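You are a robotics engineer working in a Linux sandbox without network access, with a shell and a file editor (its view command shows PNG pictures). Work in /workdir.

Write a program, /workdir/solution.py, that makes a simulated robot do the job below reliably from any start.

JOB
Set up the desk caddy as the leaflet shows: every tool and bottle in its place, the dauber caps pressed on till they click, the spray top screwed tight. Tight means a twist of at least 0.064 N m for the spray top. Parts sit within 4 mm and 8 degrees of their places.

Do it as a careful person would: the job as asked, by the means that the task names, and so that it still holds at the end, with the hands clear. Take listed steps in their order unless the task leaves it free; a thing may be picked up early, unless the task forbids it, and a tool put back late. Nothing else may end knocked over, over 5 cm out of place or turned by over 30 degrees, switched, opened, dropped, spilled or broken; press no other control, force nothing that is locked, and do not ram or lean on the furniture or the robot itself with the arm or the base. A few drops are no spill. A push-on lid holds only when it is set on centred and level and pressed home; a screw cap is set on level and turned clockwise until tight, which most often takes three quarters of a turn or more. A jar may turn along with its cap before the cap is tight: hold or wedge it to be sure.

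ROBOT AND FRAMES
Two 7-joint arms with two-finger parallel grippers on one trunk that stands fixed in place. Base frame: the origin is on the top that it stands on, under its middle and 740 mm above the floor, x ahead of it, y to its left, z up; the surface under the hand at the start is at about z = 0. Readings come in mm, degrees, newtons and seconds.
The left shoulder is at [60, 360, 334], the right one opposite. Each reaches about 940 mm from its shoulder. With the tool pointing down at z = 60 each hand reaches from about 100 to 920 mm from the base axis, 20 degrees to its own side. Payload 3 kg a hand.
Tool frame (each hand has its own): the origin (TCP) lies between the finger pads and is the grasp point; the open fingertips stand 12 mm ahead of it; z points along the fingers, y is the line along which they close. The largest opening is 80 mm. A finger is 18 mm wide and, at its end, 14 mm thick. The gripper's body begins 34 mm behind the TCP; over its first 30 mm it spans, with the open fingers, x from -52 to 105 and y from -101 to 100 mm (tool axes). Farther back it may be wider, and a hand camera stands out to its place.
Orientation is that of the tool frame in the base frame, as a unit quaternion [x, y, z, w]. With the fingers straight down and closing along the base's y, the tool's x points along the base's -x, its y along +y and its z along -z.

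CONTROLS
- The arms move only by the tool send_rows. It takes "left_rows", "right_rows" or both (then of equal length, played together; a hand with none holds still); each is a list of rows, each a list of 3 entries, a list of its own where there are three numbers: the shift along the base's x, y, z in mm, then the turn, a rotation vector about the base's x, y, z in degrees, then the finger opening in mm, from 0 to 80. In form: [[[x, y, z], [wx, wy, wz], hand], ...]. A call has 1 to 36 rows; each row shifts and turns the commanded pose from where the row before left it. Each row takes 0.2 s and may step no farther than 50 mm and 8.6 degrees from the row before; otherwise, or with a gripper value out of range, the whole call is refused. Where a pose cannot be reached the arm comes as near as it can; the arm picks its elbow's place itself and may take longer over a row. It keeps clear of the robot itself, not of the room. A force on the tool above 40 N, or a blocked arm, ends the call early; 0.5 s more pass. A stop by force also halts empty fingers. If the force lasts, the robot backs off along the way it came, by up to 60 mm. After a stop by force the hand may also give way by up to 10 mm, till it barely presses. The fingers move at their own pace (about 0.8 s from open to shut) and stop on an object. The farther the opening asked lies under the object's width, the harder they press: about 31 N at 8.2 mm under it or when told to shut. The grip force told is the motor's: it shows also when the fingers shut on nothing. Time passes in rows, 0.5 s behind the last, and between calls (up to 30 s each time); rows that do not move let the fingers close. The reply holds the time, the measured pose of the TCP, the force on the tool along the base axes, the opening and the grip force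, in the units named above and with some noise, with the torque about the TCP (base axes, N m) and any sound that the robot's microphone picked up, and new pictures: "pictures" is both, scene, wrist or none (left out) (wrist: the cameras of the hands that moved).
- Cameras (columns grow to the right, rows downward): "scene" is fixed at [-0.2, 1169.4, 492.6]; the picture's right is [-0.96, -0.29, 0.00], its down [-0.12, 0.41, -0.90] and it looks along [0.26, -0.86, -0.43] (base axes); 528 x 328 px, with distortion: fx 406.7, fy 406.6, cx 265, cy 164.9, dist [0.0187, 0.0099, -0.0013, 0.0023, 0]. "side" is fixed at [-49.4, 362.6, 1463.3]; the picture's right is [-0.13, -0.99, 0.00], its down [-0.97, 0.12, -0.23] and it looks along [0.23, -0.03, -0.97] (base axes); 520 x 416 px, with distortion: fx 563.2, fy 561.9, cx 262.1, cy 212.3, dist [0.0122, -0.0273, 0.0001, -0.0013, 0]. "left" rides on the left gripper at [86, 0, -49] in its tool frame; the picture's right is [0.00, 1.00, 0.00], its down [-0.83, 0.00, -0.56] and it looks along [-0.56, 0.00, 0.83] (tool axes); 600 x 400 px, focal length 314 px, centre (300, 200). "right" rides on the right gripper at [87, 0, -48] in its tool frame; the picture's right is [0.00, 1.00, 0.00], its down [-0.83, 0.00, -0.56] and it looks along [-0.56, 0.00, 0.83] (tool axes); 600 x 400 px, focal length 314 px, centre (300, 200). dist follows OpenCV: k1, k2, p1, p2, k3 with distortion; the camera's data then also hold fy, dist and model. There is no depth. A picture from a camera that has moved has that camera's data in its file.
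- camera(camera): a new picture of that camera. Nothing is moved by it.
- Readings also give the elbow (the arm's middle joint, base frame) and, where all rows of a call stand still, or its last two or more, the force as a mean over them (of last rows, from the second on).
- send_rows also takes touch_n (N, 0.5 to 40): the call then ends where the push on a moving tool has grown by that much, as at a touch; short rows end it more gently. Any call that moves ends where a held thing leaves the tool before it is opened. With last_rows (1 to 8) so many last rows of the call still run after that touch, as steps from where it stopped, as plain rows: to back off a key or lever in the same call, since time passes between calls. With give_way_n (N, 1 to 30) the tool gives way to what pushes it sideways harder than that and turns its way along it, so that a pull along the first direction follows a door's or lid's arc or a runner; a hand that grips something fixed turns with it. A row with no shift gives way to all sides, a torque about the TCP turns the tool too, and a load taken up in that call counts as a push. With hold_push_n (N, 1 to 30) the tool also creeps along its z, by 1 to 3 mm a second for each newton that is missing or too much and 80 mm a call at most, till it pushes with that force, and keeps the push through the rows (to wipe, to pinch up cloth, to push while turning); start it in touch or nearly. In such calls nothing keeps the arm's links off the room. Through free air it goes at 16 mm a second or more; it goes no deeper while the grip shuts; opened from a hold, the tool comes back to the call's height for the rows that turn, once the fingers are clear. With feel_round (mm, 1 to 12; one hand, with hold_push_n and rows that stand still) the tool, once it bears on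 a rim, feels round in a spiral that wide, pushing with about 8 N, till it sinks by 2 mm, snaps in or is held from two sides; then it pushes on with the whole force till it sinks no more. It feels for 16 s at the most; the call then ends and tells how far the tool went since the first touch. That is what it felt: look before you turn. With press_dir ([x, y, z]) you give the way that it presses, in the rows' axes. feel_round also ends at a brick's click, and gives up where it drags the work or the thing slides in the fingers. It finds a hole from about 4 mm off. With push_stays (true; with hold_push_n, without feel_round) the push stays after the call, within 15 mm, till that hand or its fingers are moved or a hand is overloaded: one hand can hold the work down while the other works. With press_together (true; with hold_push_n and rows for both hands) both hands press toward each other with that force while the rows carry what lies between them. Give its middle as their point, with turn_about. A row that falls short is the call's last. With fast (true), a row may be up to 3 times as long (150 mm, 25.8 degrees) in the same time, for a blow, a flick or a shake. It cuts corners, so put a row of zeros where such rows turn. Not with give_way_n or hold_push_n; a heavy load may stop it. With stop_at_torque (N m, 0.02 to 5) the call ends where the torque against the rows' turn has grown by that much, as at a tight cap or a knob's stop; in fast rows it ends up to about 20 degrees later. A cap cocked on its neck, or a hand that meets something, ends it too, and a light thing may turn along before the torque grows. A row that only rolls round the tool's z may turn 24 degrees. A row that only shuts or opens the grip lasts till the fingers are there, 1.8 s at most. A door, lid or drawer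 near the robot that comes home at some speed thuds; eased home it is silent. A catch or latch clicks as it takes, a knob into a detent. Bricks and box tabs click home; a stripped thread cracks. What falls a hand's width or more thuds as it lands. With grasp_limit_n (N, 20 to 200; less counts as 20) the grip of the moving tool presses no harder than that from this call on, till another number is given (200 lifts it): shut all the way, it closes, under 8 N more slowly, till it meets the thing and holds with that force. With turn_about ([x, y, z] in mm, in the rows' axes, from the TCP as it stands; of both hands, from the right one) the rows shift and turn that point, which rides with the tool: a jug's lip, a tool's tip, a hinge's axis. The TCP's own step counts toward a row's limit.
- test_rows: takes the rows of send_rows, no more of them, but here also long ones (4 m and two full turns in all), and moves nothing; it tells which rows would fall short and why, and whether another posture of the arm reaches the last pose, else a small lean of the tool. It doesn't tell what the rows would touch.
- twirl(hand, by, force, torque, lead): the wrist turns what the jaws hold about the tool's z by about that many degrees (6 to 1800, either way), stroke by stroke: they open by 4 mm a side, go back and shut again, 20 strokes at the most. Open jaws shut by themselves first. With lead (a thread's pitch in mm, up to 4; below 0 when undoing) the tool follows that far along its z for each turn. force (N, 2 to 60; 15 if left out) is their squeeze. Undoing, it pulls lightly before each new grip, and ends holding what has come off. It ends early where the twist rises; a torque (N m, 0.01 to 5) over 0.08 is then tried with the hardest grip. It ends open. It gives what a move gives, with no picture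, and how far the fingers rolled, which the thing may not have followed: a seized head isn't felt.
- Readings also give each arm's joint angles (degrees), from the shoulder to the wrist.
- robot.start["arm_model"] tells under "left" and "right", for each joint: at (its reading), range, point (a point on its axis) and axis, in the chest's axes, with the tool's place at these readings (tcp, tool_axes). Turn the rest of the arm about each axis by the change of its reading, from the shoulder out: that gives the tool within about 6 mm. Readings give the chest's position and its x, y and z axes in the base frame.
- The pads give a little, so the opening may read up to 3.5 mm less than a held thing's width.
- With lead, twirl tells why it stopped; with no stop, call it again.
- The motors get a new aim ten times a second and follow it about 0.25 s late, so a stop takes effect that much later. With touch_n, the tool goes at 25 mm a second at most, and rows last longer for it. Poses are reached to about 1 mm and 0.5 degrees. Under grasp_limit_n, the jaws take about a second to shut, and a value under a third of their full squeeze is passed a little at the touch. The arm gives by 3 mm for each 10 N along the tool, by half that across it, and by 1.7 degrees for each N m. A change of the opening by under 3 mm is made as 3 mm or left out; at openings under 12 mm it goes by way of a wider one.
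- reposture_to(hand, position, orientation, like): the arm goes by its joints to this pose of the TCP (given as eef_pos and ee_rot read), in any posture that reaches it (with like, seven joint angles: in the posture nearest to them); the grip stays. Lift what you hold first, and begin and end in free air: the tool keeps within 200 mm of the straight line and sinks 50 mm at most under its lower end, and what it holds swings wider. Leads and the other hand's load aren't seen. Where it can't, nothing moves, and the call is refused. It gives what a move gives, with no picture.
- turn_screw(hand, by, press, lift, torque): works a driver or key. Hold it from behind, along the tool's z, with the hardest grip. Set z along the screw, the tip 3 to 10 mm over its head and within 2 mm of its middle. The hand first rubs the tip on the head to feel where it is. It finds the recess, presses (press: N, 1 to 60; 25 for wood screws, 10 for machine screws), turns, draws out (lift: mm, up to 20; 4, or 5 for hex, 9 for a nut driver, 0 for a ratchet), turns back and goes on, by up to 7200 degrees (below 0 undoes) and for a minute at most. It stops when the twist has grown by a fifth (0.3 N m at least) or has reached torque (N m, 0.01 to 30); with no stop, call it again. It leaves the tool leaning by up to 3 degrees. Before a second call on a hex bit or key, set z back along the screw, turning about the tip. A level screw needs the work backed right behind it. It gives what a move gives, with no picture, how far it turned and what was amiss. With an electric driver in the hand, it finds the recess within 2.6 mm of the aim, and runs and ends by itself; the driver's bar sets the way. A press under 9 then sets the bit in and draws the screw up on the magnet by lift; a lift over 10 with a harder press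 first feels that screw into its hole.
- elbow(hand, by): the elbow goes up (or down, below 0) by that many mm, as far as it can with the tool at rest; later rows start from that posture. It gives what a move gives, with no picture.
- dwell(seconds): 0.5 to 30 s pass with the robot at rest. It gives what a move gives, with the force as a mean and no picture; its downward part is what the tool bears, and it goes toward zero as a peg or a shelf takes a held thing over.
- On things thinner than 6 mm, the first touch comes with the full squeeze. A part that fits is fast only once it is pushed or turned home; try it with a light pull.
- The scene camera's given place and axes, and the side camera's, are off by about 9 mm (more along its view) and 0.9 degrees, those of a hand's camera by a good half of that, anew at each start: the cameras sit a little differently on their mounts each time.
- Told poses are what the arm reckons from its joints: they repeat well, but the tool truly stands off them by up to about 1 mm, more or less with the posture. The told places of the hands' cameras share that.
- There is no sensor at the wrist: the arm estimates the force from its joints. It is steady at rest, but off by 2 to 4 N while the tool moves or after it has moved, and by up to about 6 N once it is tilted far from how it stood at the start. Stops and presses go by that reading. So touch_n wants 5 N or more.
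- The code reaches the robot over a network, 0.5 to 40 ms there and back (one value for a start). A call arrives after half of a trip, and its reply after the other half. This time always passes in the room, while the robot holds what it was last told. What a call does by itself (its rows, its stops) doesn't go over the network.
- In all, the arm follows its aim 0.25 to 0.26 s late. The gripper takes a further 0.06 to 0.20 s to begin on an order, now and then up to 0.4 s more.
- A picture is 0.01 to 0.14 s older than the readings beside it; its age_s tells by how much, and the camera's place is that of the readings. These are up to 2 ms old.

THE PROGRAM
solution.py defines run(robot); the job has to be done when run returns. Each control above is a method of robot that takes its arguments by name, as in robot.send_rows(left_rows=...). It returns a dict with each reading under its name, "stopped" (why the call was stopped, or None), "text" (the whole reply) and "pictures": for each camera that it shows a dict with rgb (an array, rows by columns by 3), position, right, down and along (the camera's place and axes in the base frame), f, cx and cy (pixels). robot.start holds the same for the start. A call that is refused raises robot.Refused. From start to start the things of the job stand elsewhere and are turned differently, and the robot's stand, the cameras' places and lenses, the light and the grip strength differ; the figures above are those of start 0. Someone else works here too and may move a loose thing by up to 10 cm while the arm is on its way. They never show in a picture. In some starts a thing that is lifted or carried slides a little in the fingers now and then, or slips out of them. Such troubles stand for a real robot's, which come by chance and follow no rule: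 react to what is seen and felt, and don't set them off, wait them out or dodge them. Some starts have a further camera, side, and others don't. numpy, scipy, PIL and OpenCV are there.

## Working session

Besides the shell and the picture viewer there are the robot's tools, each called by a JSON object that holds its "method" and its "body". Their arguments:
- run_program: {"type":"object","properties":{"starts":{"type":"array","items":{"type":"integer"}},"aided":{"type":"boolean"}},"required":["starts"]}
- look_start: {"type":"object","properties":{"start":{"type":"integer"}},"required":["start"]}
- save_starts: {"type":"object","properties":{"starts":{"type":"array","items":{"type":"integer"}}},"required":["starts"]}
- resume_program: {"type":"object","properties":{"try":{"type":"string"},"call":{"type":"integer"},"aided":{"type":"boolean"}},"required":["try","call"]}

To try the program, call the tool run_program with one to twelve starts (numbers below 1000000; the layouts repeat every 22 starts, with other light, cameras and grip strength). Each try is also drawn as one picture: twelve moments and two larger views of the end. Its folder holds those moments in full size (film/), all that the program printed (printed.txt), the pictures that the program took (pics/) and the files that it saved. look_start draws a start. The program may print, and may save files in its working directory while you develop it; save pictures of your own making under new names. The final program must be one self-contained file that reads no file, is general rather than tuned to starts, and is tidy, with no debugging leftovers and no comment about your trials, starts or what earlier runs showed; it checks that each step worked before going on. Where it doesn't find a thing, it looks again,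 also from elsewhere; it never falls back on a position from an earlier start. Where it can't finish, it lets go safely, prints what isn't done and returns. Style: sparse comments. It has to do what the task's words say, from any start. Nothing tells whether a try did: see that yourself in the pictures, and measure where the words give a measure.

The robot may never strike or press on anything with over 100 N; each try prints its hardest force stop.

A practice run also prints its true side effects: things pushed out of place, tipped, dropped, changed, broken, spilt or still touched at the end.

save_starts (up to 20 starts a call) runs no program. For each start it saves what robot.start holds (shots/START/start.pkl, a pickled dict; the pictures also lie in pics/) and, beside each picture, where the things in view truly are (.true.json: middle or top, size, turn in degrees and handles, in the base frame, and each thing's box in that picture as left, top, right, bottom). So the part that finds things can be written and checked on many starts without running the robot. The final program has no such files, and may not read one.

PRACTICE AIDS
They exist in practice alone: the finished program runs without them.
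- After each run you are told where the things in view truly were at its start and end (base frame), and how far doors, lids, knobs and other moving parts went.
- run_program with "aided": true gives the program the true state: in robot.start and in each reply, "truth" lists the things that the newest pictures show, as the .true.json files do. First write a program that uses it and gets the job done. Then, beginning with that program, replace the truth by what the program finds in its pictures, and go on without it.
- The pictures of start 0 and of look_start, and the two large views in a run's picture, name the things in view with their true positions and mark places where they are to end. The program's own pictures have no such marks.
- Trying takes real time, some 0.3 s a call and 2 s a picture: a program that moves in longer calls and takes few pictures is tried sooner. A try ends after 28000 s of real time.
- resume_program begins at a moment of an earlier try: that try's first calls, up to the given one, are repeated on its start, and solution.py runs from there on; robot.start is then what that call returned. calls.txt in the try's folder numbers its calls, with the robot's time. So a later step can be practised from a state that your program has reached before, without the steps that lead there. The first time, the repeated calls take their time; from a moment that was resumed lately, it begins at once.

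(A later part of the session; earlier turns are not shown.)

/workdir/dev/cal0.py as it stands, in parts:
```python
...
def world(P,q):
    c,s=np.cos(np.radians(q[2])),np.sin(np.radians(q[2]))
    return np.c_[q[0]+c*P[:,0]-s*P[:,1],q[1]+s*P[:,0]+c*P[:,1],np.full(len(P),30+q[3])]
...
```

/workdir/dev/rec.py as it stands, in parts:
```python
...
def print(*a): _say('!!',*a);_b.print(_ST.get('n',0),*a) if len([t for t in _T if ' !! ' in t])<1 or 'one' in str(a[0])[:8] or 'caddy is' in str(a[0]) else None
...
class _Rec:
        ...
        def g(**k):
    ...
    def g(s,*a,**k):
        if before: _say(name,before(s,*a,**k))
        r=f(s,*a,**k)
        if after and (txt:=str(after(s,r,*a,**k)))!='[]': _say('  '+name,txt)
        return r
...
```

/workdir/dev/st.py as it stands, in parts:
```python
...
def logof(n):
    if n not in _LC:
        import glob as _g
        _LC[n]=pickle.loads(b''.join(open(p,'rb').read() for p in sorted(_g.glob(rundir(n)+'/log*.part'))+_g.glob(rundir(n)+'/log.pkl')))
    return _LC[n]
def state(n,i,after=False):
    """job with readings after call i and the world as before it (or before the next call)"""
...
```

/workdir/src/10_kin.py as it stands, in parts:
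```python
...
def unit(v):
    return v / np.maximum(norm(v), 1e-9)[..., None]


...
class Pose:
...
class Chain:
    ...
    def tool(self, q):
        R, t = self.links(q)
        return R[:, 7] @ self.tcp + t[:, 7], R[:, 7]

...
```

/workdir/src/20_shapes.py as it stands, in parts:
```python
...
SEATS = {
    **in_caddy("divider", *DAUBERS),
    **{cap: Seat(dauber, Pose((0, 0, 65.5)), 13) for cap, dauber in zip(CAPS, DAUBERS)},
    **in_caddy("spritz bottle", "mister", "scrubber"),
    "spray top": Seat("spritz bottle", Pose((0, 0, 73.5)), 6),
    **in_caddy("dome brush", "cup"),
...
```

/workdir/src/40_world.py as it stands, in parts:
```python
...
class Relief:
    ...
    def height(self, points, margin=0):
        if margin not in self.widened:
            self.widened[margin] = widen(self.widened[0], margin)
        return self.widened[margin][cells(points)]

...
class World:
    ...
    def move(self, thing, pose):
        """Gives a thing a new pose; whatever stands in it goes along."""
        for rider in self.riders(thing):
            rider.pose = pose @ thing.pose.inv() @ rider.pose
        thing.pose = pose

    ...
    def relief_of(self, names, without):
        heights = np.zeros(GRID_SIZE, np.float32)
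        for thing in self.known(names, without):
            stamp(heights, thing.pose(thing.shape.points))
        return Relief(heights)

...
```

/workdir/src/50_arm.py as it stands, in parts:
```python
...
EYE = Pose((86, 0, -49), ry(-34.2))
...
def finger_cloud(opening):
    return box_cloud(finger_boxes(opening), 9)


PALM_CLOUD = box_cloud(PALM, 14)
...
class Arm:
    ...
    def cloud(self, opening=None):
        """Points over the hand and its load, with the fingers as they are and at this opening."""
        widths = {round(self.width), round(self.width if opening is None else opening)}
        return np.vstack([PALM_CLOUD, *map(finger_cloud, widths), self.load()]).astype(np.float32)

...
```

```bash
cd /workdir && cat src/70_pilot.py; cat dev/sb.py
```

```text
# ---------------------------------------------------------------- getting about

Route = namedtuple("Route", "cost station rise swings sink")
# the room that a way by the joints keeps: to a joint's end, the arm's base, the other arm and the things
AMPLE = np.array([6.0, 20, 50, 24])
CEILING = 430
ASIDE = np.array([rz(yaw) @ ry(slant) @ UP for yaw in range(0, 360, 30) for slant in (20, 35, 55, 90)])


class Router:
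    """Finds ways for one arm from where it is."""

    def __init__(self, planner, arm, opening, ceiling, thorough):
        self.planner, self.arm, self.beside, self.thorough = planner, arm, planner.other(arm).posture, thorough
        self.relief, self.cloud = planner.world.relief(arm.held), arm.cloud(opening)[::2]
        self.kit = planner.world.relief_of(SEATS, arm.held)
        self.rises = self.perches(arm.pose, arm.posture, ceiling)
        self.rises += islice((step for step in self.sidesteps(arm.pose, arm.posture) if arm.can_glide(step[0])), 4)

    def low_routes(self, stations, hover):
        """Ways by rows, no higher than need be."""
        arm, cloud, relief = self.arm, self.cloud, self.relief
        start, share = arm.pose, np.linspace(0, 1, 13)
        routes, paths = [], []
        for station in stations:
            goal = station.tool
            short = twist(goal.R @ start.R.T)
            for sweep in (short, short - 360 * np.sign(short)):
                if abs(sweep) > 300:
                    continue
                R = rz(sweep * share) @ rotmat(share[:, None] * rotvec(rz(-sweep) @ goal.R @ start.R.T)) @ start.R
                around = cloud @ R.transpose(0, 2, 1)
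                for bulge in (0, 90, 200, -90):
                    p = start.p + share[:, None] * (goal.raised(hover).p - start.p)
                    p[:, 0] += bulge * np.sin(np.pi * share)
                    swept = around + p[:, None]
                    kit = self.kit.height(swept, 24)
                    needs = [((np.maximum(relief.height(swept, margin), kit) - around[..., 2]).max() + 22, price)
                             for margin, price in ((24, 0), (8, 2), (4, 5))]
                    price, cruise = min((price + need / 60, need) for need, price in needs)
                    if cruise < 480:
                        p[:, 2] = np.maximum(p[:, 2], cruise)
                        cost = station.cost - station.strain + price + abs(sweep) / 150 + abs(bulge) / 120
                        across = [Pose(*pose) for pose in zip(p, R)]
                        routes.append(Route(cost, station, [across[0], *across, across[-1], goal.raised(hover)], (), ()))
                        paths.append([start.towards(across[0], 0.5), *across,
                                      *(across[-1].towards(goal, s) for s in (0.35, 0.7, 1))])
        if not routes:
            return []
        q, strain = np.tile(arm.posture, (len(routes), 1)), []
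        for poses in zip(*paths):
            q, ok = arm.chain.solve(q, np.array([a.p for a in poses]), np.array([a.R for a in poses]), 4)
            strain.append(self.planner.strain(arm, q, relief, self.beside) + np.where(ok, 0, np.inf))
        strain = 0.7 * strain[-1] + 0.3 * np.max(strain, 0)
        return [route._replace(cost=route.cost + s) for route, s in zip(routes, strain) if np.isfinite(s)]

    def leeway(self, q):
        """The room that each posture leaves, as in AMPLE."""
        chain, hand, k = self.arm.chain, np.full(len(q), -np.inf), np.arange(len(q))
        (p, R), balls = chain.tool(q), chain.balls(q)
        points = self.cloud @ R.transpose(0, 2, 1).astype(np.float32) + p[:, None].astype(np.float32)
        for margin in (24, 14, 8, 4, 0):
            k = k[hand[k] < margin]
            above = (points[k, :, 2] - self.relief.height(points[k], margin)).min(1)
            hand[k] = np.maximum(hand[k], np.minimum(margin, 0.6 * above))
        gaps = own_gap(balls, self.relief), self.planner.gap_between(self.arm, balls, self.beside)
        return np.minimum(AMPLE, np.c_[(chain.slack(q), *gaps, hand)])

    def perches(self, pose, posture, ceiling=CEILING):
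        """The poses and postures straight above this one that leave the hand most room."""
        tools, q = [pose], posture[None]
        for z in np.arange(pose.p[2] + 25, ceiling, 25):
            higher, ok = self.arm.chain.posture_near(q[-1], pose.at_height(z))
            if not ok:
                break
            tools, q = [*tools, pose.at_height(z)], np.vstack([q, higher])
        room = self.leeway(q)
        reached = np.logical_and.accumulate((room > np.minimum(room[0], AMPLE * 0.6) - 1)[:, :3].all(1))
        best = np.flatnonzero(reached & (room[:, 3] >= room[reached, 3].max()))
        return [(tools[k], q[k]) for k in best[::-2] if all(apart(q[k], bad) > 60 for bad in self.arm.refused) or k == 0]

    def sidesteps(self, pose, posture):
        """The poses and postures, straight aside of this one in several ways, that leave more room; the best first."""
        q, R, free = np.tile(posture, (len(ASIDE), 1)), np.tile(pose.R, (len(ASIDE), 1, 1)), np.ones(len(ASIDE), bool)
        first, best = self.leeway(posture[None])[0], {}
        least = np.r_[np.minimum(first, AMPLE * 0.6)[:3], 8] - 1
        for far in range(15, 200, 15) if self.thorough else ():
            q, ok = self.arm.chain.solve(q, pose.p + far * ASIDE, R, 4)
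            room = self.leeway(q)
            free &= ok & (room > least).all(1)
            gain = (room / AMPLE).min(1) - (first / AMPLE).min() + far / 2000
            best.update({k: (gain[k], pose.shifted(far * ASIDE[k]), q[k]) for k in np.flatnonzero(free)
                         if gain[k] > best.get(k, (0.1,))[0]})
        return [(tool, q) for _, tool, q in sorted(best.values(), key=lambda step: -step[0])]

    def passage(self, ends):
        """A test of straight ways by the joints. Near the ends it puts up with as little room as these have."""
        least, up = self.leeway(ends) - AMPLE / 20, self.arm.pose.R[2]
        level = min(0.6, (self.arm.chain.tool(ends)[1][:, 2] @ up).min() - 0.3) if self.arm.held else -2
        refused = np.reshape(self.arm.refused, (-1, 7))

        def free(q):
            far = apart(q[:, None], ends)
            need = np.minimum(AMPLE, (least + AMPLE * np.maximum(0, far - 40)[..., None] / 400).min(1))
            shunned = (apart(q[:, None], refused) < np.minimum(far.min(1, keepdims=True), 250)).any(1)
            return (self.leeway(q) >= need).all(1) & (self.arm.chain.tool(q)[1][:, 2] @ up > level) & ~shunned

        def clear(a, b):
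            a, b = np.broadcast_arrays(a, b)
            ok, pieces = free(b), 2
            while (k := np.flatnonzero(ok & (apart(a, b) > 10 * pieces))).size:
                shares = np.arange(1, pieces, 2)[:, None, None] / pieces
                ok[k] = free((a[k] + shares * (b - a)[k]).reshape(-1, 7)).reshape(-1, len(k)).all(0)
                pieces *= 2
            return ok

        return clear

    def search(self, starts, goals, clear):
        """Grows ways at random from both ends till two of them meet; gives the postures on it, or None."""
        chain, trees = self.arm.chain, [[[q] for q in ends] for ends in (starts, goals)]
        for side in (0, 1) * (90 if self.thorough else 25):
            tips, others = (np.array([way[-1] for way in trees[k]]) for k in (side, 1 - side))
            u = DICE.random((3, 90, 1))
            aims = starts[0] + (1.4 * u[0] - 0.2) * (goals[0] - starts[0])
            raised = aims * (1, 0, 0, 0, 0, 0, 1) + (0, -20, 0, 135, 0, 65, 0) + np.outer(aims[:, 2], (0.7, 0, 0, 0, 0, 0, 0))
            aims += np.sqrt(u[1]) * (raised - aims) + DICE.normal(0, 25, aims.shape)
            k = apart(aims[:, None], tips).argmin(1)
            k[::2] = DICE.integers(len(tips), size=45)
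            aims[::2] = tips[k[::2]] + DICE.normal(0, 40, (45, 7))
            aims = np.clip(aims, chain.low + (8, 8, 8, 30, 8, 8, 8), chain.high - 8) - tips[k]
            new = tips[k] + aims * np.minimum(1, 30 * 40 ** u[2] / apart(aims, 0)[:, None])
            ways = [[*trees[side][i], q] for i, q, ok in zip(k, new, clear(tips[k], new)) if ok]
            if ways:
                new = np.array([way[-1] for way in ways])
                k = (apart(new[:, None], others) * DICE.uniform(1, 1.5, (len(new), len(others)))).argmin(1)
                whole = [way + trees[1 - side][i][::-1] for way, i, ok in zip(ways, k, clear(new, others[k])) if ok]
                if whole:
                    return np.array(min(whole, key=lambda way: apart(np.diff(way, axis=0), 0).sum()))[::1 - 2 * side]
                trees[side] += ways
        return None

    def hops(self, a, b):
        """The way by the joints from a to b, cut at (pose, posture) into pieces that keep near a straight line.

        Where the arm is cramped they are short, so that the robot doesn't choose a way of its own."""
        chain, q = self.arm.chain, np.linspace(a, b, 9)
        (p, R), balls = chain.tool(q), chain.balls(q)
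        straight = norm(p - np.linspace(p[0], p[-1], 9)).max() < 170 and p[:, 2].min() > p[[0, -1], 2].min() - 30
        cramped = (chain.slack(q).min() < 12 or ball_gaps(balls, balls, BALL_LINKS >= 5, BALL_LINKS <= 2).min() < 80
                   or self.planner.gap_between(self.arm, balls, self.beside).min() < 90)
        if straight and not (cramped and apart(a, b) > 260):
            return [(Pose(p[-1], R[-1]), b)]
        return self.hops(a, q[4]) + self.hops(q[4], b)

    def high_route(self, station, hover, searching):
        """A way by the joints, above everything, which ends in the station's own posture."""
        above = station.tool.raised(hover)
        posture = self.arm.chain.posture_near(station.posture, above)[0]
        sinks = self.perches(above, posture) + self.sidesteps(above, posture)[:4]
        if not self.rises or not sinks:
            return None
        starts, goals = (np.array([q for _, q in perches]) for perches in (self.rises, sinks))
        clear = self.passage(np.vstack([starts, goals]))
        height = 150 if self.arm.held else 250
        pairs = sorted(product(self.rises, sinks), key=lambda pair: sum(abs(tool.p[2] - height) for tool, _ in pair))
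        pairs = np.array([(a, b) for (_, a), (_, b) in pairs])
        way = next(iter(pairs[clear(pairs[:, 0], pairs[:, 1])]), None)
        way = self.search(starts, goals, clear) if way is None and searching else way
        if way is None:
            return None
        rise, stops, turns = self.rises[apart(starts, way[0]).argmin()][0], [], 0
        while len(way) > 1:
            skip = 1 + np.flatnonzero(clear(way[:1], way[1:])).max(initial=0)
            stops, way, turns = stops + self.hops(way[0], way[skip]), way[skip:], turns + 1.3
        return Route(station.cost + (10 if self.arm.held else 4) + turns, station, [rise], stops, [above])

    def routes(self, stations, hover, by_rows, by_joints):
        now = self.arm.pose.R
        near = sorted(stations, key=lambda s: s.cost + norm(rotvec(s.tool.R @ now.T)) / 120)
        routes = self.low_routes(near[:by_rows * (5 if by_joints else 30)], hover)
        for station in stations[:3 * by_joints]:
            if station.cost + 5 < min((route.cost for route in routes), default=np.inf):
                routes += filter(None, [self.high_route(station, hover, not routes)])
        return sorted(routes, key=lambda route: route.cost)


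class Pilot:
    def __init__(self, planner):
        self.planner = planner

    def park(self, arm, far=False):
        berth = arm.far_berth if far else arm.berth
        if abs(arm.posture - berth.posture).max() > 15:
            self.travel(arm, [berth], alone=False, by_rows=False)

    def make_way(self, arm, stations, hover):
        """Parks the other arm, and this one first if that is needed for it."""
        other, postures = self.planner.other(arm), [arm.posture]
        for station, up in product(stations[:2], (0, hover, hover + APPROACH) if hover else (0,)):
            postures.append(arm.chain.posture_near(station.posture, station.tool.raised(up))[0])
        balls = arm.chain.balls(np.array(postures))
        near, far = (self.planner.crowding(arm, balls, berth.posture) for berth in (other.berth, other.far_berth))
        for order in ([], [arm]):
            with suppress(NoWay):
                for first in order:
                    self.park(first)
                return self.park(other, far=(near > far + FAR_COST).any())

    def travel(self, arm, stations, hover=0.0, opening=None, alone=True, by_rows=True):
        """Takes the hand to hover over the best of these stations that it finds a way to, and gives that station."""
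        if alone and stations:
            self.make_way(arm, stations, hover)
        arm.refused.clear()
        for k, ways in enumerate([(by_rows, True), *[(True, False), (False, True)] * 2, (True, True)]):
            ceiling = arm.ceiling(CEILING) if k and ways[1] else CEILING
            routes = Router(self.planner, arm, opening, ceiling, k > 2 and ways[1]).routes(stations, hover, *ways)[:6]
            route = next((route for route in routes
                          if arm.can_glide(*route.rise, *([] if route.swings else [route.station.tool]))), None)
            failed = [route.station] if route else stations[:3 * ways[1]]
            if route:
                arm.glide(*route.rise, opening=opening)
                if not route.swings:
                    return route.station
                if not all(arm.swing(*stop, piecemeal=True) for stop in route.swings):
                    continue
                if arm.can_glide(*route.sink, route.station.tool):
                    arm.glide(*route.sink, opening=opening)
                    return route.station
            self.planner.barred += [(arm, station.tool) for station in failed]
            stations = [s for s in stations if not any(alike(s.tool.p, s.tool.R, bad.tool) for bad in failed)] or stations
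        self.planner.barred.append((arm, stations[0].tool))
        raise NoWay(f"the {arm.name} hand finds no way there")
"""sb.py prefix : setbacks of each try, each with the step before it"""
import sys,glob,re
for run in sorted(glob.glob('/workdir/runs/'+sys.argv[1]+'*')):
    out=[];step='';n=0;last=None
    for l in open(run+'/trace.txt'):
        m=re.match(r'(\d+) t(\d+) (.*)',l)
        if not m:
            if 'Error' in l and 'dev cap' not in l: out.append(l.strip()[:100])
            continue
        t=re.sub(r'\s+',' ',m[3]);last=m
        if m[3].startswith('!!'):
            key=t[3:70]
            if out and out[-1].endswith(key) or (out and out[-1].rstrip('+').endswith(key)): out[-1]+='+'
            else: out.append(f'{m[1]} {key}')
        elif 'odd' in t and 'snap' not in t: out.append(f'{m[1]} {t[:90]}')
        elif re.match('shove|set_aside|abandon',m[3]): out.append(f'{m[1]} {t[:40]}')
    from collections import Counter
    key=lambda o:re.sub(r'\[.*','',o.split(' ',1)[-1]).rstrip('+');C=Counter(map(key,out));S=set();out=[o+(f' (x{C[key(o)]})' if C[key(o)]>1 else '') for o in out if not(key(o) in S or S.add(key(o)))]
    print(run[-3:],f'L{int(run.split("start")[1])%22} t{last[2]}:',' | '.join(out))
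```

```bash
cd /workdir && tail -4 runs/052_start550/calls.txt; for r in runs/052_*; do echo $r $(stat -c %y $r/trace.txt | cut -c12-19) $(stat -c %y $r/film | cut -c12-19) $(wc -l < $r/calls.txt); done; cat /sys/fs/cgroup/memory.events /sys/fs/cgroup/memory.max /sys/fs/cgroup/memory.peak 2>&1; (dmesg 2>&1 | tail -5); free -m; df -h /workdir /tmp | cat; du -sh runs; ps aux | head -20; python dev/sb.py 052
```

```text
837 1435.2 s send_rows
838 1435.5 s test_rows
839 1436.2 s send_rows
840 1439.7 s reposture_to
runs/052_start542 06:32:22 06:32:53 896
runs/052_start545 06:33:15 06:33:49 1068
runs/052_start546 06:30:54 06:31:25 952
runs/052_start547 06:31:01 06:31:33 921
runs/052_start550 06:22:53 06:24:39 840
runs/052_start560 06:32:39 06:33:14 1076
runs/052_start564 06:35:47 06:36:15 933
runs/052_start567 06:38:36 06:39:06 992
runs/052_start568 06:38:16 06:38:48 1040
runs/052_start569 06:30:50 06:31:22 959
runs/052_start572 06:47:10 06:47:46 1355
runs/052_start582 06:30:05 06:30:43 1062
cat: /sys/fs/cgroup/memory.events: No such file or directory
cat: /sys/fs/cgroup/memory.max: No such file or directory
cat: /sys/fs/cgroup/memory.peak: No such file or directory
bash: line 445: dmesg: command not found
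               total        used        free      shared  buff/cache   available
Mem:            3984         263        3796          13          98        3721
Swap:              0           0           0
Filesystem      Size  Used Avail Use% Mounted on
/dev/vda        252G   14G   68G  17% /
/dev/vda        252G   14G   68G  17% /
12G	runs
USER       PID %CPU %MEM    VSZ   RSS TTY      STAT START   TIME COMMAND
root         1  0.6  0.3  67372 14572 ?        S<Ll Jan01   5:30 /process_api --firecracker-init --addr 0.0.0.0:2024 --max-ws-buffer-size 32768 --block-local-connections --log-vsock-port 5002 --control-vsock-port 5001 --listen-vsock-port 2024 --tcp-readiness-only --auth-required
root         2  0.0  0.0      0     0 ?        S    Jan01   0:00 [kthreadd]
root         3  0.0  0.0      0     0 ?        S    Jan01   0:00 [pool_workqueue_release]
root         4  0.0  0.0      0     0 ?        I<   Jan01   0:00 [kworker/R-rcu_gp]
root         5  0.0  0.0      0     0 ?        I<   Jan01   0:00 [kworker/R-sync_wq]
root         6  0.0  0.0      0     0 ?        I<   Jan01   0:00 [kworker/R-kvfree_rcu_reclaim]
root         7  0.0  0.0      0     0 ?        I<   Jan01   0:00 [kworker/R-slub_flushwq]
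root         8  0.0  0.0      0     0 ?        I<   Jan01   0:00 [kworker/R-netns]
root        10  0.0  0.0      0     0 ?        I<   Jan01   0:00 [kworker/0:0H-kblockd]
root        13  0.0  0.0      0     0 ?        I<   Jan01   0:00 [kworker/R-mm_percpu_wq]
root        14  0.0  0.0      0     0 ?        S    Jan01   0:00 [ksoftirqd/0]
root        15  0.0  0.0      0     0 ?        I    Jan01   0:09 [rcu_preempt]
root        16  0.0  0.0      0     0 ?        S    Jan01   0:00 [rcu_exp_par_gp_kthread_worker/0]
root        17  0.0  0.0      0     0 ?        S    Jan01   0:00 [rcu_exp_gp_kthread_worker]
root        18  0.0  0.0      0     0 ?        S    Jan01   0:00 [migration/0]
root        19  0.0  0.0      0     0 ?        I<   Jan01   0:00 [kworker/R-vmap_drain]
root        20  0.0  0.0      0     0 ?        I<   Jan01   0:00 [kworker/R-vmap_drain_helpers]
root        21  0.0  0.0      0     0 ?        S    Jan01   0:00 [cpuhp/0]
root        22  0.0  0.0      0     0 ?        S    Jan01   0:00 [cpuhp/1]
542 L14 t1617: 68 set_aside spray top | 896 The caddy is set up.
545 L17 t1881: 64 set_aside spray top | 127 divider: it has shifted in the fingers | 276 second cap: the left hand met something | 292 second cap: no hand gets at it+++ | 1070 Not done: second cap
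546 L18 t1622: 67 set_aside spray top | 953 The caddy is set up.
547 L19 t1741: 68 set_aside spray top | 580 dome brush: it isn't where it was | 618 dome brush: it won't go in | 926 The caddy is set up.
550 L0 t1435: 58 set_aside third cap
560 L10 t1872: 1080 The caddy is set up.
564 L14 t1696: 68 set_aside spray top | 934 The caddy is set up.
567 L17 t1835: 64 set_aside spray top | 992 The caddy is set up.
568 L18 t1869: 67 set_aside spray top | 164 teal dauber: it slipped out of the right hand | 269 third cap: it won't go in | 438 spray top: it doesn't feel tight | 1041 The caddy is set up.
569 L19 t1702: 68 set_aside spray top | 960 The caddy is set up.
572 L0 t2312: 61 set_aside third cap | 173 first cap: it isn't where it was | 903 ruler: the right hand finds no way there (x2) | 945 ruler: the hands can't meet | 969 ruler: the right hand shut to 0 mm, not 22 | 991 ruler: the other hand touched it too soon++ | 1108 ruler: it has shifted in the fingers | 1161 ruler: the left hand shut to 0 mm, not 22 | 1355 The caddy is set up.
582 L10 t1893: 383 spray top: it has shifted in the fingers | 1062 The caddy is set up.
```

```bash
cd /workdir && sed -n 150,172p runs/052_start545/trace.txt | cut -c1-170; sed -n 60,80p runs/052_start545/trace.txt | cut -c1-170; grep -n "set_aside\|calibrate" runs/052_start545/trace.txt | cut -c1-220; cd dev; OMP_NUM_THREADS=1 python sv.py 2 1 052_start545:262-293:second,caddy,teal
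```

```text
249 t482   bear [349.9 315.5 102.3] F[-0. -3. 18.] Tz0.07
250 t482   bear [350.3 315.9 102.2] F[ 1. -3. 20.] Tz0.08
251 t483   bear [350.3 315.8 102. ] F[ 1. -2. 21.] Tz0.08
252 t484   odd {'heard': 'snap'}
252 t484   bear [350.7 315.8 101.4] F[ 2. -4. 22.] Tz0.06
255 t487 take second cap left s18 b-23 y0 c24.6 at [179.8 276.2   0. ] y-0.0 t0
264 t499   travel right [ 204. -754.  380.] c0.0 q[-68, -24, -1, 137, -1, 68, 1]
273 t510   travel left [182. 277.  44.] c16.3 q[26, 28, 35, 160, 130, -28, 37]
274 t511   sight second cap [-0.5  0.9  0. ] 0.0 0.50
276 t512   feel True left [ 1.6  1.3 26.4] F[-2. -1.  5.]
276 t512 !! second cap: the left hand met something
277 t513 seek caddy
288 t527   travel left [350. 364. 181.] c6.3 q[-8, -10, -4, 154, 20, 69, 20]
291 t533   travel left [334. 521. 135.] c8.9 q[-31, 28, -20, 129, 36, 102, 7]
292 t534   sight caddy [0.7 0.3 0. ] -0.8 0.12
292 t534   find caddy [283.6 333.7   0. ] y-95.4 t0 0.57
292 t534   sight caddy [0.7 0.3 0. ] -0.8 0.12
292 t534   sight second cap [ 0.8 -0.9  0. ] 0.0 0.87
292 t534   seek [283.6 333.7   0. ] y-95.4 t0
292 t534 !! second cap: no hand gets at it
292 t534 !! second cap: no hand gets at it
292 t534 take third cap right s14 b0 y0 c3.7 at [451.5 107.3   0. ] y0.0 t0
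297 t562   travel left [203. 754. 380.] c0.0 q[-68, -24, -1, 137, -1, 68, 1]
83 t181 take divider right s68 b0 y0 c2.5 at [428.  259.5   4. ] y-87.0 t0
89 t193   travel right [428. 259. 104.] c0.0 q[58, 46, 2, 84, -2, 50, -32]
90 t194   sight divider [ 0.1 -2.5  0. ] -0.1 0.62
92 t197   feel False left [ 0.6  0.  -0.4] F[2. 0. 2.]
94 t200   hold [ 0.  -0.1 -0. ] [-0.  -0.  -0.1] like 0.73 own w 2.0  
94 t200 insert divider right s68 b0 y-180 c2.4
99 t205   travel left [-304.  570.  380.] c0.0 q[-142, -24, -7, 136, -4, 68, 3]
101 t209   travel right [308. 350. 122.] c2.4 q[58, 53, 19, 72, -17, 58, -101]
113 t224   travel left [313. 551. 204.] c4.9 q[-153, 59, 101, 153, -35, 72, -104]
116 t230   travel left [407. 507. 290.] c8.2 q[-130, 55, 114, 141, -38, 82, -118]
127 t245   hold [  3.1  -0.3 -17.1] [0.1 0.2 0.4] like 0.88 wit2 w 2.0 SLID 
127 t245   sight caddy [-0.1 -0.9  0. ] -0.0 0.87
127 t245   aim [  2.9  -1.5 -30.7] [-0.1 -0.   0.5] False
127 t245 !! divider: it has shifted in the fingers
127 t245 insert divider right s85 b-0 y-180 c2.3
129 t250   travel right [310. 349. 138.] c2.3 q[58, 51, 19, 72, -17, 60, -102]
131 t256   travel left [231. 548. 156.] c4.8 q[-106, 10, 18, 158, 50, 86, 12]
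144 t273   travel left [414. 433. 252.] c5.7 q[-125, 41, 113, 145, -27, 73, -131]
155 t293   hold [ 0.3 -0.3 -0.7] [-0.1 -0.1 -0.4] like 0.88 wit2 w 2.0  
155 t293   sight caddy [-0.3  1.1  0. ] 0.0 0.83
155 t293   aim [  0.1   0.2 -47. ] [ 0.1 -0.1 -0.3] False
2:38 t60   calibrate [[2.1, -4.8, 9.7, 0.4, 0.0, -0.5], [-3.9, 0.5, -6.4, 0.6, 0.2, -0.3]][307.2 330.5  -0. ] y-90.0 t0
3:38 t60   calibrate [[2.1, -4.8, 9.7, 0.4, 0.0, -0.5], [-3.9, 0.5, -6.4, 0.6, 0.2, -0.3]][307.1 330.5  -0. ] y-90.0 t0
7:52 t98   calibrate [[2.2, -4.8, 9.7, 0.4, -0.0, -0.5], [-3.5, 0.6, -6.4, 0.7, 0.0, -0.2]][307.2 330.1  -0. ] y-90.0 t0
11:64 t118   calibrate [[2.2, -4.7, 9.7, 0.4, -0.0, -0.5], [-3.5, 0.7, -6.5, 0.7, 0.0, -0.2]][307.  330.2  -0. ] y-90.0 t0
26:64 t118 set_aside spray top
```

View /workdir/view/a.png

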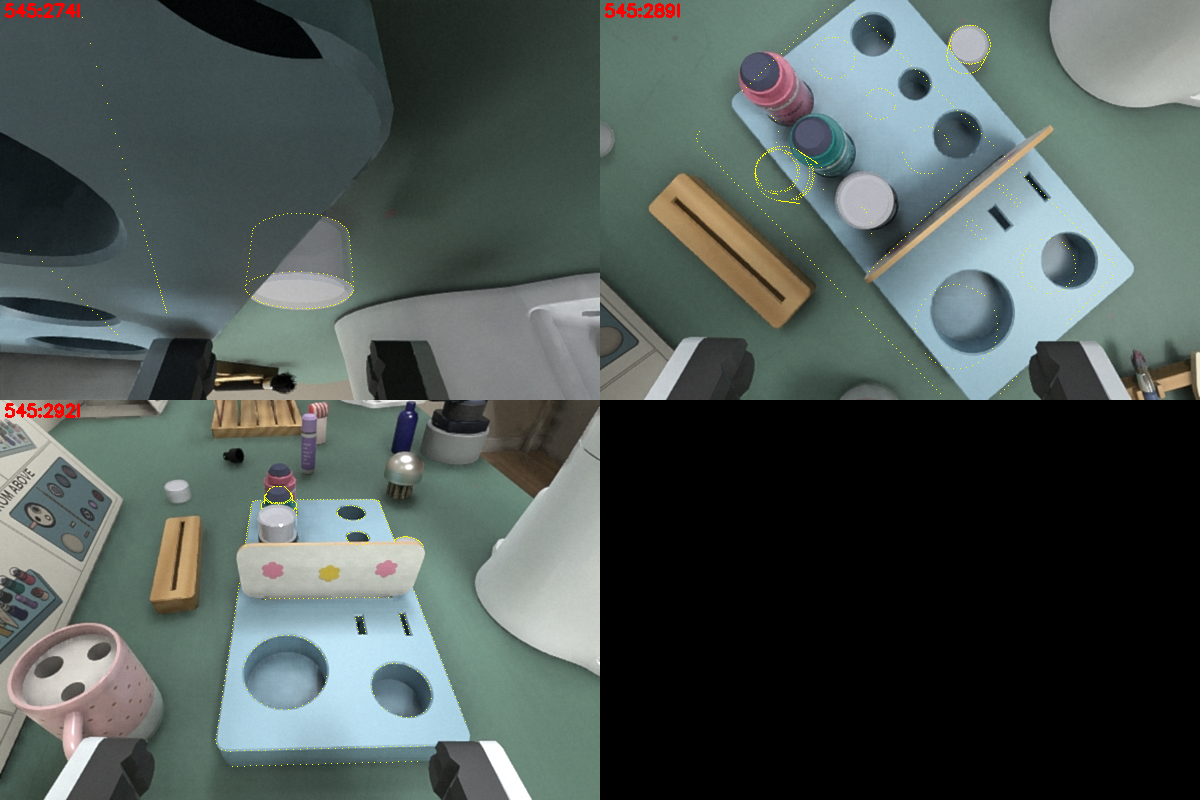

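```bash
cd /workdir/dev; cat > t_p2.py <<'E'
from st import *
n='052_start545';L=logof(n);j=state(n,266);a=j.arms[0] if j.arms[0].name=='left' else j.arms[1];W=j.world
old=W['caddy'].pose;new=state(n,293).world['caddy'].pose
print(W['caddy'].shape.size,old.p,new.p)
for i in (269,270,271):
    print(i,L[i]['call'][1]['position'],np.round(L[i]['call'][1]['like']),L[i]['clock']-L[i-1]['clock'],L[i]['text'][:60])
    q=np.linspace(L[i-1]['left_joint angles'],L[i]['left_joint angles'],9);p,R=a.chain.tool(q)
    for pp,RR in zip(p,R):
        pts=Pose(pp,RR)(a.cloud(46));out=[]
        for pose in (old,new):
            W.move(W['caddy'],pose);rel=W.relief_of(('caddy',*SEATS),None)
            out+=[round(float(np.where(rel.height(pts,m)>0,pts[:,2]-rel.height(pts,m),99).min())) for m in (0,8)]
        print('   ',pp.round(),'low',pts[pts[:,2].argmin()].round(),'cam',Pose(pp,RR)(EYE.p).round(),out)
E
OMP_NUM_THREADS=1 python t_p2.py; grep -n "take second cap\|take first cap\|take third cap" -A3 ../runs/052_start567/trace.txt | cut -c1-140; cd ..; python - <<'E'
import cv2,numpy as np
a=[cv2.imread('/workdir/runs/052_start545/film/'+n) for n in ('05_435s.png','06_619s.png')]
print(a[0].shape);cv2.imwrite('/workdir/view/a.png',np.hstack(a))
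E
```

```text
[291.8 155.8  29.7] [307.3 329.5  -0. ] [283.6 333.7   0. ]
269 [307.93244233829876, 121.78218239614267, 63.75912502300389] [ 29.  19.  27. 145. 131. -15.  46.] 2.1999999999999886 clock: 506.4
left_eef_pos: [307.9, 121.9, 64.3]
left_ee_rot:
    [517. 238. 219.] low [481. 255. 179.] cam [469. 164. 265.] [99, 99, 99, 99]
    [504. 219. 199.] low [464. 230. 160.] cam [466. 144. 251.] [99, 99, 99, 99]
    [487. 201. 178.] low [444. 206. 141.] cam [459. 126. 236.] [99, 99, 99, 99]
    [466. 183. 157.] low [421. 183. 123.] cam [449. 109. 220.] [74, 61, 99, 99]
    [442. 168. 136.] low [395. 162. 105.] cam [437.  94. 202.] [99, 93, 99, 99]
    [414. 153. 116.] low [365. 142.  89.] cam [421.  81. 183.] [89, 67, 99, 99]
    [382. 141.  97.] low [333. 125.  74.] cam [401.  70. 163.] [77, 47, 92, 92]
    [347. 130.  79.] low [298. 109.  60.] cam [378.  62. 144.] [82, 24, 82, 24]
    [308. 122.  64.] low [260.  96.  48.] cam [351.  56. 124.] [56, 14, 60, 14]
270 [244.4621707286395, 207.98701595949493, 57.22018804289769] [ 32.  21.  27. 152. 135. -26.  53.] 0.9000000000000341 clock: 507.3
left_eef_pos: [244.6, 208.6, 57.1]
left_ee_rot:
    [308. 122.  64.] low [260.  96.  48.] cam [351.  56. 124.] [56, 14, 60, 14]
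    [300. 132.  62.] low [252. 107.  45.] cam [345.  65. 119.] [21, 15, 68, 39]
    [291. 143.  59.] low [244. 118.  43.] cam [338.  75. 114.] [15, 14, 22, 16]
    [283. 154.  58.] low [236. 129.  41.] cam [331.  84. 109.] [16, 14, 13, -28]
    [275. 165.  57.] low [239. 125.  39.] cam [324.  94. 105.] [16, 14, -33, -34]
    [267. 176.  56.] low [231. 136.  37.] cam [317. 104. 102.] [16, 14, -33, -35]
    [259. 187.  56.] low [224. 148.  36.] cam [311. 114.  98.] [17, 11, -33, -34]
    [252. 198.  56.] low [216. 159.  35.] cam [304. 124.  95.] [11, 10, -2, -31]
    [244. 209.  57.] low [209. 170.  35.] cam [298. 134.  93.] [10, 9, 10, 9]
271 [180.1960317388071, 274.6751943552089, 38.999999999997954] [ 26.  29.  35. 160. 129. -28.  38.] 1.099999999999966 clock: 508.4
left_eef_pos: [182.0, 273.6, 43.9]
left_ee_rot:
    [244. 209.  57.] low [209. 170.  35.] cam [298. 134.  93.] [10, 9, 10, 9]
    [236. 217.  54.] low [198. 181.  32.] cam [287. 139.  87.] [16, 7, 6, 4]
    [228. 225.  51.] low [188. 192.  30.] cam [276. 144.  81.] [12, 10, 2, 1]
    [220. 234.  49.] low [178. 203.  28.] cam [264. 149.  76.] [9, 9, 1, 0]
    [212. 242.  47.] low [168. 213.  27.] cam [253. 154.  71.] [7, 7, 1, 0]
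    [204. 250.  46.] low [158. 224.  26.] cam [241. 160.  66.] [4, 4, 3, -2]
    [197. 258.  45.] low [148. 235.  26.] cam [229. 166.  62.] [4, 3, 3, -5]
    [189. 266.  44.] low [139. 246.  27.] cam [218. 172.  59.] [2, 2, 1, 1]
    [182. 274.  44.] low [130. 257.  28.] cam [206. 178.  56.] [0, 0, 0, 0]
116:182 t397 take first cap right s14 b0 y0 c3.3 at [452.3 107.4   0. ] y0.0 t0
117-184 t402   travel right [452. 108.  39.] c0.0 q[51, 37, -1, 112, 1, 30, -11]
118-185 t403   sight first cap [-0.2 -0.4  0. ] -0.0 0.81
119-187 t406   feel False left [-0.2  0.2 -0.6] F[1. 1. 0.]
--
131:203 t444 take second cap right s22 b-15 y0 c20.2 at [180.4 276.    0. ] y-0.0 t0
132-205 t450   travel right [181. 274.  42.] c15.4 q[31, 56, 46, 108, -54, 29, -12]
133-206 t451   sight second cap [-0.6  0.4  0. ] -0.0 0.62
134-208 t453   feel False left [ 0.5  0.9 -0.1] F[-2. -2. -1.]
--
156:232 t492 take third cap right s14 b0 y0 c3.3 at [518.7 -44.6   0. ] y0.0 t0
157-240 t504   travel right [518. -45.  38.] c0.3 q[84, 46, -48, 120, 57, 40, -77]
158-241 t505   sight third cap [ 0.  -0.3  0. ] 0.0 0.70
159-243 t507   feel False left [ 0.3  0.2 -0.1] F[2. 0. 1.]
(400, 640, 3)
```

```bash
cd /workdir/dev; sed -i 's/a.cloud(46)/np.vstack([PALM_CLOUD,finger_cloud(round(L[i]["left_width"]))])/; s/for i in (269,270,271):/print([L[i]["left_width"] for i in range(266,275) if "left_width" in L[i]])\nfor i in (270,271):/' t_p2.py; cat >> t_p2.py <<'E'
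for i in (271,273):
    tool=state(n,i).arms[j.arms.index(a)].pose;pts=np.vstack([PALM_CLOUD,finger_cloud(round(L[i]["left_width"]))])
    for pose in (old,new):
        W.move(W['caddy'],pose);rel=W.relief_of(('caddy',*SEATS),None);w=tool(pts);h=rel.height(w,4);g=np.where(h>0,w[:,2]-h,99)
        print(i,g.min().round(1),pts[g.argmin()],w[g.argmin()].round(),L[i]['left_wrist_torque'],L[i]['left_contact_force'])
    F,T=np.array(L[i]['left_contact_force']),np.array(L[i]['left_wrist_torque']);r=np.cross(F,T)/(F@F)*1000;print('line of force through',(tool.p+r).round(),'tool frame',(tool.R.T@r).round(),(tool.R.T@unit(F)).round(2))
E
OMP_NUM_THREADS=1 python t_p2.py
```

```text
[291.8 155.8  29.7] [307.3 329.5  -0. ] [283.6 333.7   0. ]
[80.0, 80.0, 80.0, 80.0, 80.0, 80.0, 43.6, 43.6]
270 [244.4621707286395, 207.98701595949493, 57.22018804289769] [ 32.  21.  27. 152. 135. -26.  53.] 0.9000000000000341 clock: 507.3
left_eef_pos: [244.6, 208.6, 57.1]
left_ee_rot:
    [308. 122.  64.] low [260.  96.  48.] cam [351.  56. 124.] [56, 14, 60, 14]
    [300. 132.  62.] low [252. 107.  45.] cam [345.  65. 119.] [21, 15, 68, 39]
    [291. 143.  59.] low [244. 118.  43.] cam [338.  75. 114.] [15, 14, 22, 16]
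    [283. 154.  58.] low [236. 129.  41.] cam [331.  84. 109.] [16, 14, 13, -28]
    [275. 165.  57.] low [239. 125.  39.] cam [324.  94. 105.] [16, 14, -33, -34]
    [267. 176.  56.] low [231. 136.  37.] cam [317. 104. 102.] [16, 14, -33, -35]
    [259. 187.  56.] low [224. 148.  36.] cam [311. 114.  98.] [19, 16, -33, -34]
    [252. 198.  56.] low [216. 159.  35.] cam [304. 124.  95.] [20, 20, -2, -31]
    [244. 209.  57.] low [209. 170.  35.] cam [298. 134.  93.] [21, 21, 21, 9]
271 [180.1960317388071, 274.6751943552089, 38.999999999997954] [ 26.  29.  35. 160. 129. -28.  38.] 1.099999999999966 clock: 508.4
left_eef_pos: [182.0, 273.6, 43.9]
left_ee_rot:
    [244. 209.  57.] low [209. 170.  35.] cam [298. 134.  93.] [21, 21, 21, 9]
    [236. 217.  54.] low [198. 181.  32.] cam [287. 139.  87.] [18, 17, 6, 4]
    [228. 225.  51.] low [188. 192.  30.] cam [276. 144.  81.] [14, 10, 2, 1]
    [220. 234.  49.] low [178. 203.  28.] cam [264. 149.  76.] [11, 11, 7, 0]
    [212. 242.  47.] low [168. 213.  27.] cam [253. 154.  71.] [9, 9, 2, 2]
    [204. 250.  46.] low [158. 224.  26.] cam [241. 160.  66.] [6, 6, 3, -2]
    [197. 258.  45.] low [148. 235.  26.] cam [229. 166.  62.] [4, 4, 5, -5]
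    [189. 266.  44.] low [139. 246.  27.] cam [218. 172.  59.] [2, 2, 5, 2]
    [182. 274.  44.] low [130. 257.  28.] cam [206. 178.  56.] [0, 0, 0, 0]
271 0.6 [  9.  -47.2  12. ] [229. 282.  30.] [-0.05, -0.79, -0.08] [4.8, -5.0, 17.1]
271 0.5 [  9. -40.  12.] [222. 280.  30.] [-0.05, -0.79, -0.08] [4.8, -5.0, 17.1]
line of force through [223. 272.  32.] tool frame [ 15. -39.   7.] [-0.1 -0.2 -1. ]
273 11.4 [ 9. 22. 12.] [162. 267.  29.] [-0.13, -1.16, -0.14] [11.6, 0.4, 32.9]
273 0.1 [  9. -22.  12.] [204. 279.  30.] [-0.13, -1.16, -0.14] [11.6, 0.4, 32.9]
line of force through [213. 274.  33.] tool frame [ 14. -29.   6.] [-0.3 -0.3 -0.9]
```

```bash
cd /workdir; grep -n "\.cloud(" src/*.py; grep -v "bear\|find \|test " runs/052_start572/trace.txt | awk '$1>=860' | cut -c1-150 | head -100; grep -v "bear\|find " runs/052_start568/trace.txt | awk '$1>=405 && $1<=470' | cut -c1-150
```

```text
src/70_pilot.py:15:        self.relief, self.cloud = planner.world.relief(arm.held), arm.cloud(opening)[::2]
865 t1500   travel left [259. 651.  36.] c2.1 q[-115, 24, 44, 156, -67, 17, -102]
866 t1500   sight ruler [-1.4  0.1  0. ] 0.2 0.84
868 t1502   feel False left [ 0.2 -0.2 -0.1] F[ 2.  2. -2.]
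870 t1505   hold [0. 0. 0.] [0. 0. 0.] like 0.84 own w 21.3  
870 t1505 hand_over ruler left s60 b-90 y90 -> s134 b-45 y-180
878 t1518   travel left [512.  67. 329.] c0.0 q[14, 4, 9, 116, 31, 73, -41]
883 t1524   travel right [ 514. -145.  289.] c0.0 q[2, -4, 7, 140, 79, 64, -23]
886 t1527   hold [8.3 2.5 1.3] [-0.1  2.6  0.7] like 0.78 wit2 w 21.0 SLID 
890 t1532   feel False left [-0.3 -0.2  0.1] F[-3.  1. -0.]
894 t1536 insert ruler right s134 b-45 y-180 c18.8
900 t1551   travel left [-304.  570.  380.] c0.0 q[-142, -24, -7, 136, -3, 68, 3]
903 t1551 !! ruler: the right hand finds no way there
903 t1551 hand_over ruler right s134 b-45 y-180 -> s80 b-90 y0
908 t1592   travel left [204. 754. 380.] c0.0 q[-69, -24, -1, 136, -1, 68, 1]
910 t1597   travel right [458. -32. 260.] c0.0 q[9, 8, 9, 138, 91, 77, -87]
915 t1603   travel left [453. 216. 246.] c0.0 q[0, 11, -5, 132, 56, 97, -89]
918 t1606   hold [-1.5 -2.4  2. ] [0.2 0.6 0.2] like 0.87 wit2 w 3.1  
922 t1612   feel False left [ 0.3 -0.3  0.1] F[ 2.  5. -2.]
926 t1616 hand_over ruler left s80 b-90 y0 -> s134 b45 y0
932 t1626   travel right [ 204. -754.  380.] c0.0 q[-68, -24, -2, 136, -1, 68, 1]
934 t1629   travel left [484. 249. 197.] c0.0 q[-5, 19, -7, 135, 70, 95, -152]
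940 t1637   travel right [461.  30. 309.] c0.0 q[56, -5, -16, 136, 80, 34, 74]
943 t1640   hold [-4.2  0.   5.5] [-9.8  6.8 -5.3] like 0.22 wit2 w 3.1 SLID 
945 t1642 !! ruler: the hands can't meet
945 t1642 hand_over ruler left s80 b-96 y-9 -> s138 b15 y90
951 t1652   travel right [ 204. -754.  380.] c0.0 q[-68, -24, -2, 137, 0, 68, 0]
953 t1656   travel left [409. 175. 249.] c0.0 q[5, -7, 1, 147, 56, 75, -129]
959 t1662   travel right [410. -42. 302.] c0.0 q[28, -10, 0, 140, 58, 62, -4]
962 t1666   hold [-13.    0.8 -17.9] [-3.   2.1 -1.1] like 0.22 wit2 w 3.1 SLID 
966 t1671   feel False left [ 0.7 -0.3  0.7] F[-3.  1.  1.]
969 t1675 !! ruler: the right hand shut to 0 mm, not 22
969 t1675 hand_over ruler left s92 b-98 y-12 -> s138 b23 y0
975 t1684   travel right [ 204. -754.  380.] c0.0 q[-68, -24, -1, 137, -1, 68, 1]
977 t1688   travel left [418. 122. 266.] c0.0 q[8, -8, 3, 149, 72, 72, -135]
982 t1693   travel right [ 425. -115.  313.] c0.0 q[27, -20, -9, 151, 69, 57, 62]
985 t1697   hold [ 0. -0. -0.] [ 0. -0.  0.] like 0.01 wit2 w 3.1  
989 t1702   feel True left [  2.  -12.    8.8] F[-2. -1.  1.]
991 t1704 !! ruler: the other hand touched it too soon
991 t1704 hand_over ruler left s92 b-98 y-12 -> s138 b23 y0
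996 t1712   travel right [ 204. -755.  380.] c0.0 q[-68, -24, -1, 136, -1, 68, 1]
998 t1716   travel left [494. 175. 264.] c0.0 q[4, 0, -1, 138, 66, 73, -144]
1004 t1722   travel right [486. -64. 302.] c0.0 q[12, -8, 12, 142, 85, 51, 46]
1007 t1726   hold [-0.  0. -0.] [-0.  0. -0.] like 0.01 wit2 w 3.1  
1011 t1730   feel True left [ 0.1 -9.3  5.2] F[-3. -1. -1.]
1013 t1732 !! ruler: the other hand touched it too soon
1013 t1732 hand_over ruler left s92 b-98 y-12 -> s138 b23 y0
1019 t1743   travel right [ 204. -755.  380.] c0.0 q[-68, -24, -1, 136, -1, 68, 1]
1021 t1747   travel left [454. 254. 226.] c0.0 q[-6, 14, -7, 134, 60, 99, -122]
1023 t1753   travel right [502.  24. 290.] c0.0 q[-92, -32, 108, 116, 84, 94, 89]
1026 t1757   hold [ 0.2 -0.2  0.4] [-0.  0. -0.] like 0.02 wit2 w 3.1  
1030 t1762   feel True left [ 4.9 -8.4  5.4] F[-2.  2. -1.]
1032 t1764 !! ruler: the other hand touched it too soon
1032 t1764 hand_over ruler left s92 b-98 y-12 -> s138 b23 y0
1039 t1776   travel right [ 203. -755.  380.] c0.0 q[-69, -24, -1, 137, 0, 68, 0]
1041 t1780   travel left [463.  81. 245.] c0.0 q[6, 8, 6, 138, 81, 79, -156]
1046 t1785   travel right [ 434. -137.  346.] c0.0 q[30, -29, -8, 154, 52, 41, 74]
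1049 t1789   hold [15.3 -0.1  8.9] [13.1 -9.5  6.8] like 0.57 wit2 w 3.1 SLID 
1053 t1794   feel False left [ 1.   0.8 -0.5] F[-2.  0.  2.]
1057 t1799 insert ruler right s137 b23 y0 c31.0
1063 t1812   travel left [-303.  571.  380.] c0.0 q[-142, -24, -8, 136, -3, 68, 3]
1074 t1831   travel right [264. 399. 191.] c31.0 q[35, 58, 54, 82, -54, 43, -169]
1108 t1920   hold [23.3  1.1 -3.6] [  1.1 -12.   -2.4] like 0.82 own w 3.1 SLID 
1108 t1920   sight caddy [-1. -0.  0.] 0.2 0.92
1108 t1920   aim [ -1.8  -5.2 -48.2] [12.1 -0.4 -2.3] True
1108 t1920 !! ruler: it has shifted in the fingers
1108 t1920 insert ruler right s137 b35 y-3 c33.0
1137 t1920 !! ruler: the right hand finds no way there
1137 t1920 hand_over ruler right s137 b35 y-3 -> s60 b-90 y90
1145 t1962   travel right [ 437. -118.  335.] c0.0 q[29, -21, -5, 144, 34, 53, -140]
1151 t1970   travel left [461.  82. 236.] c0.0 q[9, 15, 6, 125, 56, 86, -87]
1154 t1974   hold [-1.7 -0.1  0.4] [-0.   1.   0.2] like 0.47 wit2 w 3.1  
1158 t1979   feel False left [-0.2 -0.2 -0. ] F[ 3.  4. -2.]
1161 t1983 !! ruler: the left hand shut to 0 mm, not 22
1161 t1983 hand_over ruler right s137 b33 y-2 -> s60 b-90 y90
1168 t1990   travel left [204. 754. 380.] c0.0 q[-68, -24, -1, 137, -1, 68, 0]
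1170 t1994   travel right [371.  78. 316.] c0.0 q[-8, -20, 68, 139, -48, 31, -56]
1175 t2001   travel left [513. 209. 205.] c0.0 q[-11, 16, 8, 131, 66, 82, -162]
1178 t2005   hold [-0.5 -1.1  1. ] [0.2 0.2 0.1] like 0.54 wit2 w 3.1  
1182 t2010   feel False left [ 0.3 -0.2  0.9] F[ 3.  6. -2.]
1185 t2013 hand_over ruler right s136 b34 y-3 -> s60 b-90 y90
1192 t2021   travel left [203. 754. 379.] c0.0 q[-68, -24, -2, 137, -1, 67, 1]
1194 t2026   travel right [557.  16. 319.] c0.0 q[29, 18, -3, 101, 43, 75, -175]
1196 t2032   travel left [456. 207. 264.] c0.0 q[-12, -12, 15, 149, 66, 66, -74]
1199 t2036   hold [ 0.3  0.1 -0.1] [-0. -0. -0.] like 0.24 wit2 w 3.1  
1203 t2041   feel False left [ 0.4  0.6 -0.1] F[ 2.  4. -1.]
1206 t2045 hand_over ruler right s137 b35 y-3 -> s60 b-90 y90
1213 t2052   travel left [204. 754. 380.] c0.0 q[-68, -24, -1, 137, -1, 68, 0]
1215 t2056   travel right [ 466. -192.  320.] c0.0 q[24, -26, -9, 155, 56, 38, -169]
1217 t2062   travel left [532.  18. 274.] c0.0 q[11, 18, 13, 108, 42, 76, -76]
1220 t2066   hold [-0.6 -0.1  0.1] [-0.   0.3  0.1] like 0.20 wit2 w 3.1  
1224 t2071   feel False left [-0.8 -0.2 -0.1] F[2. 5. 0.]
1227 t2075 hand_over ruler right s137 b34 y-3 -> s60 b-90 y90
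1233 t2081   travel left [204. 754. 380.] c0.0 q[-68, -24, -2, 137, -1, 68, 0]
1235 t2085   travel right [565. -18. 310.] c0.0 q[31, 13, -8, 110, 49, 67, -173]
1237 t2092   travel left [503. 190. 257.] c0.0 q[-4, 1, 9, 135, 56, 70, -75]
1240 t2095   hold [ 1.1 -0.3  0.2] [ 0.1 -0.5 -0. ] like 0.17 wit2 w 3.1  
1244 t2100   feel False left [0.1 0.4 0.5] F[3. 6. 1.]
1248 t2109   feel True left [  0.3  -0.3 105.7] F[-2.  2.  1.]
1250 t2111 seek ruler
1257 t2118   travel left [204. 754. 379.] c0.0 q[-68, -24, -1, 137, -1, 68, 1]
405 t839   travel right [235.   8.  54.] c0.0 q[63, 14, 1, 154, -2, 12, -144]
406 t840   sight spray top [-0.5  0.8  0. ] -0.0 0.55
408 t843   feel False left [ 0.7  0.5 -0.3] F[ 0. -0. -0.]
410 t846   hold [-0.1 -0.1 -0.1] [0. 0. 0.] like 0.57 own w 21.8  
410 t846 insert spray top right s21 b-0 y-150 c2.3
415 t851   travel left [-304.  570.  380.] c0.0 q[-142, -24, -7, 136, -3, 68, 2]
417 t855   travel right [267. 304. 131.] c2.3 q[71, 39, 2, 92, -1, 49, -124]
418 t856   hold [ 0.1 -0.2  0.1] [ 0. -0.  0.] like 0.59 own w 21.8  
418 t856   sight caddy [-0.2  0.   0. ] -0.1 0.88
418 t856   aim [  0.3   0.  -31.2] [ 0.  -0.4 -0. ] True
419 t860   feel True left [0.3 0.5 4.3] F[-1.  0.  0.]
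421 t863   feel True left [0.2 0.8 4.2] F[-1. -1.  0.]
423 t867   feel True left [-0.1  0.3  4.2] F[0. 1. 1.]
425 t870   feel True left [0.6 1.5 4.3] F[ 0. -1. -0.]
427 t874   feel False left [-0.7 -0.2  0.1] F[-1.  0.  0.]
428 t875   feel True left [-0.6 -0.4  5.7] F[-0.  0.  1.]
428 t875 screw 
438 t886   sight spray top [-0.6 -3.2  0. ] 0.0 0.36
438 t886 !! spray top: it doesn't feel tight
440 t900   travel right [267. 301. 127.] c3.8 q[74, 38, -2, 96, 12, 44, -74]
441 t901   sight spray top [-3.1  2.1  0. ] -0.0 0.50
443 t903   feel False left [-0.   0.1  0.4] F[0. 0. 0.]
444 t904 screw 
```

```bash
cd /workdir/dev; OMP_NUM_THREADS=1 python sv.py 3 0.8 052_start572:941-943:ruler 052_start572:960-962:ruler 052_start572:983-985:ruler 052_start572:1152-1157:ruler 052_start572:1197-1202:ruler
```

```text
(no output)
```

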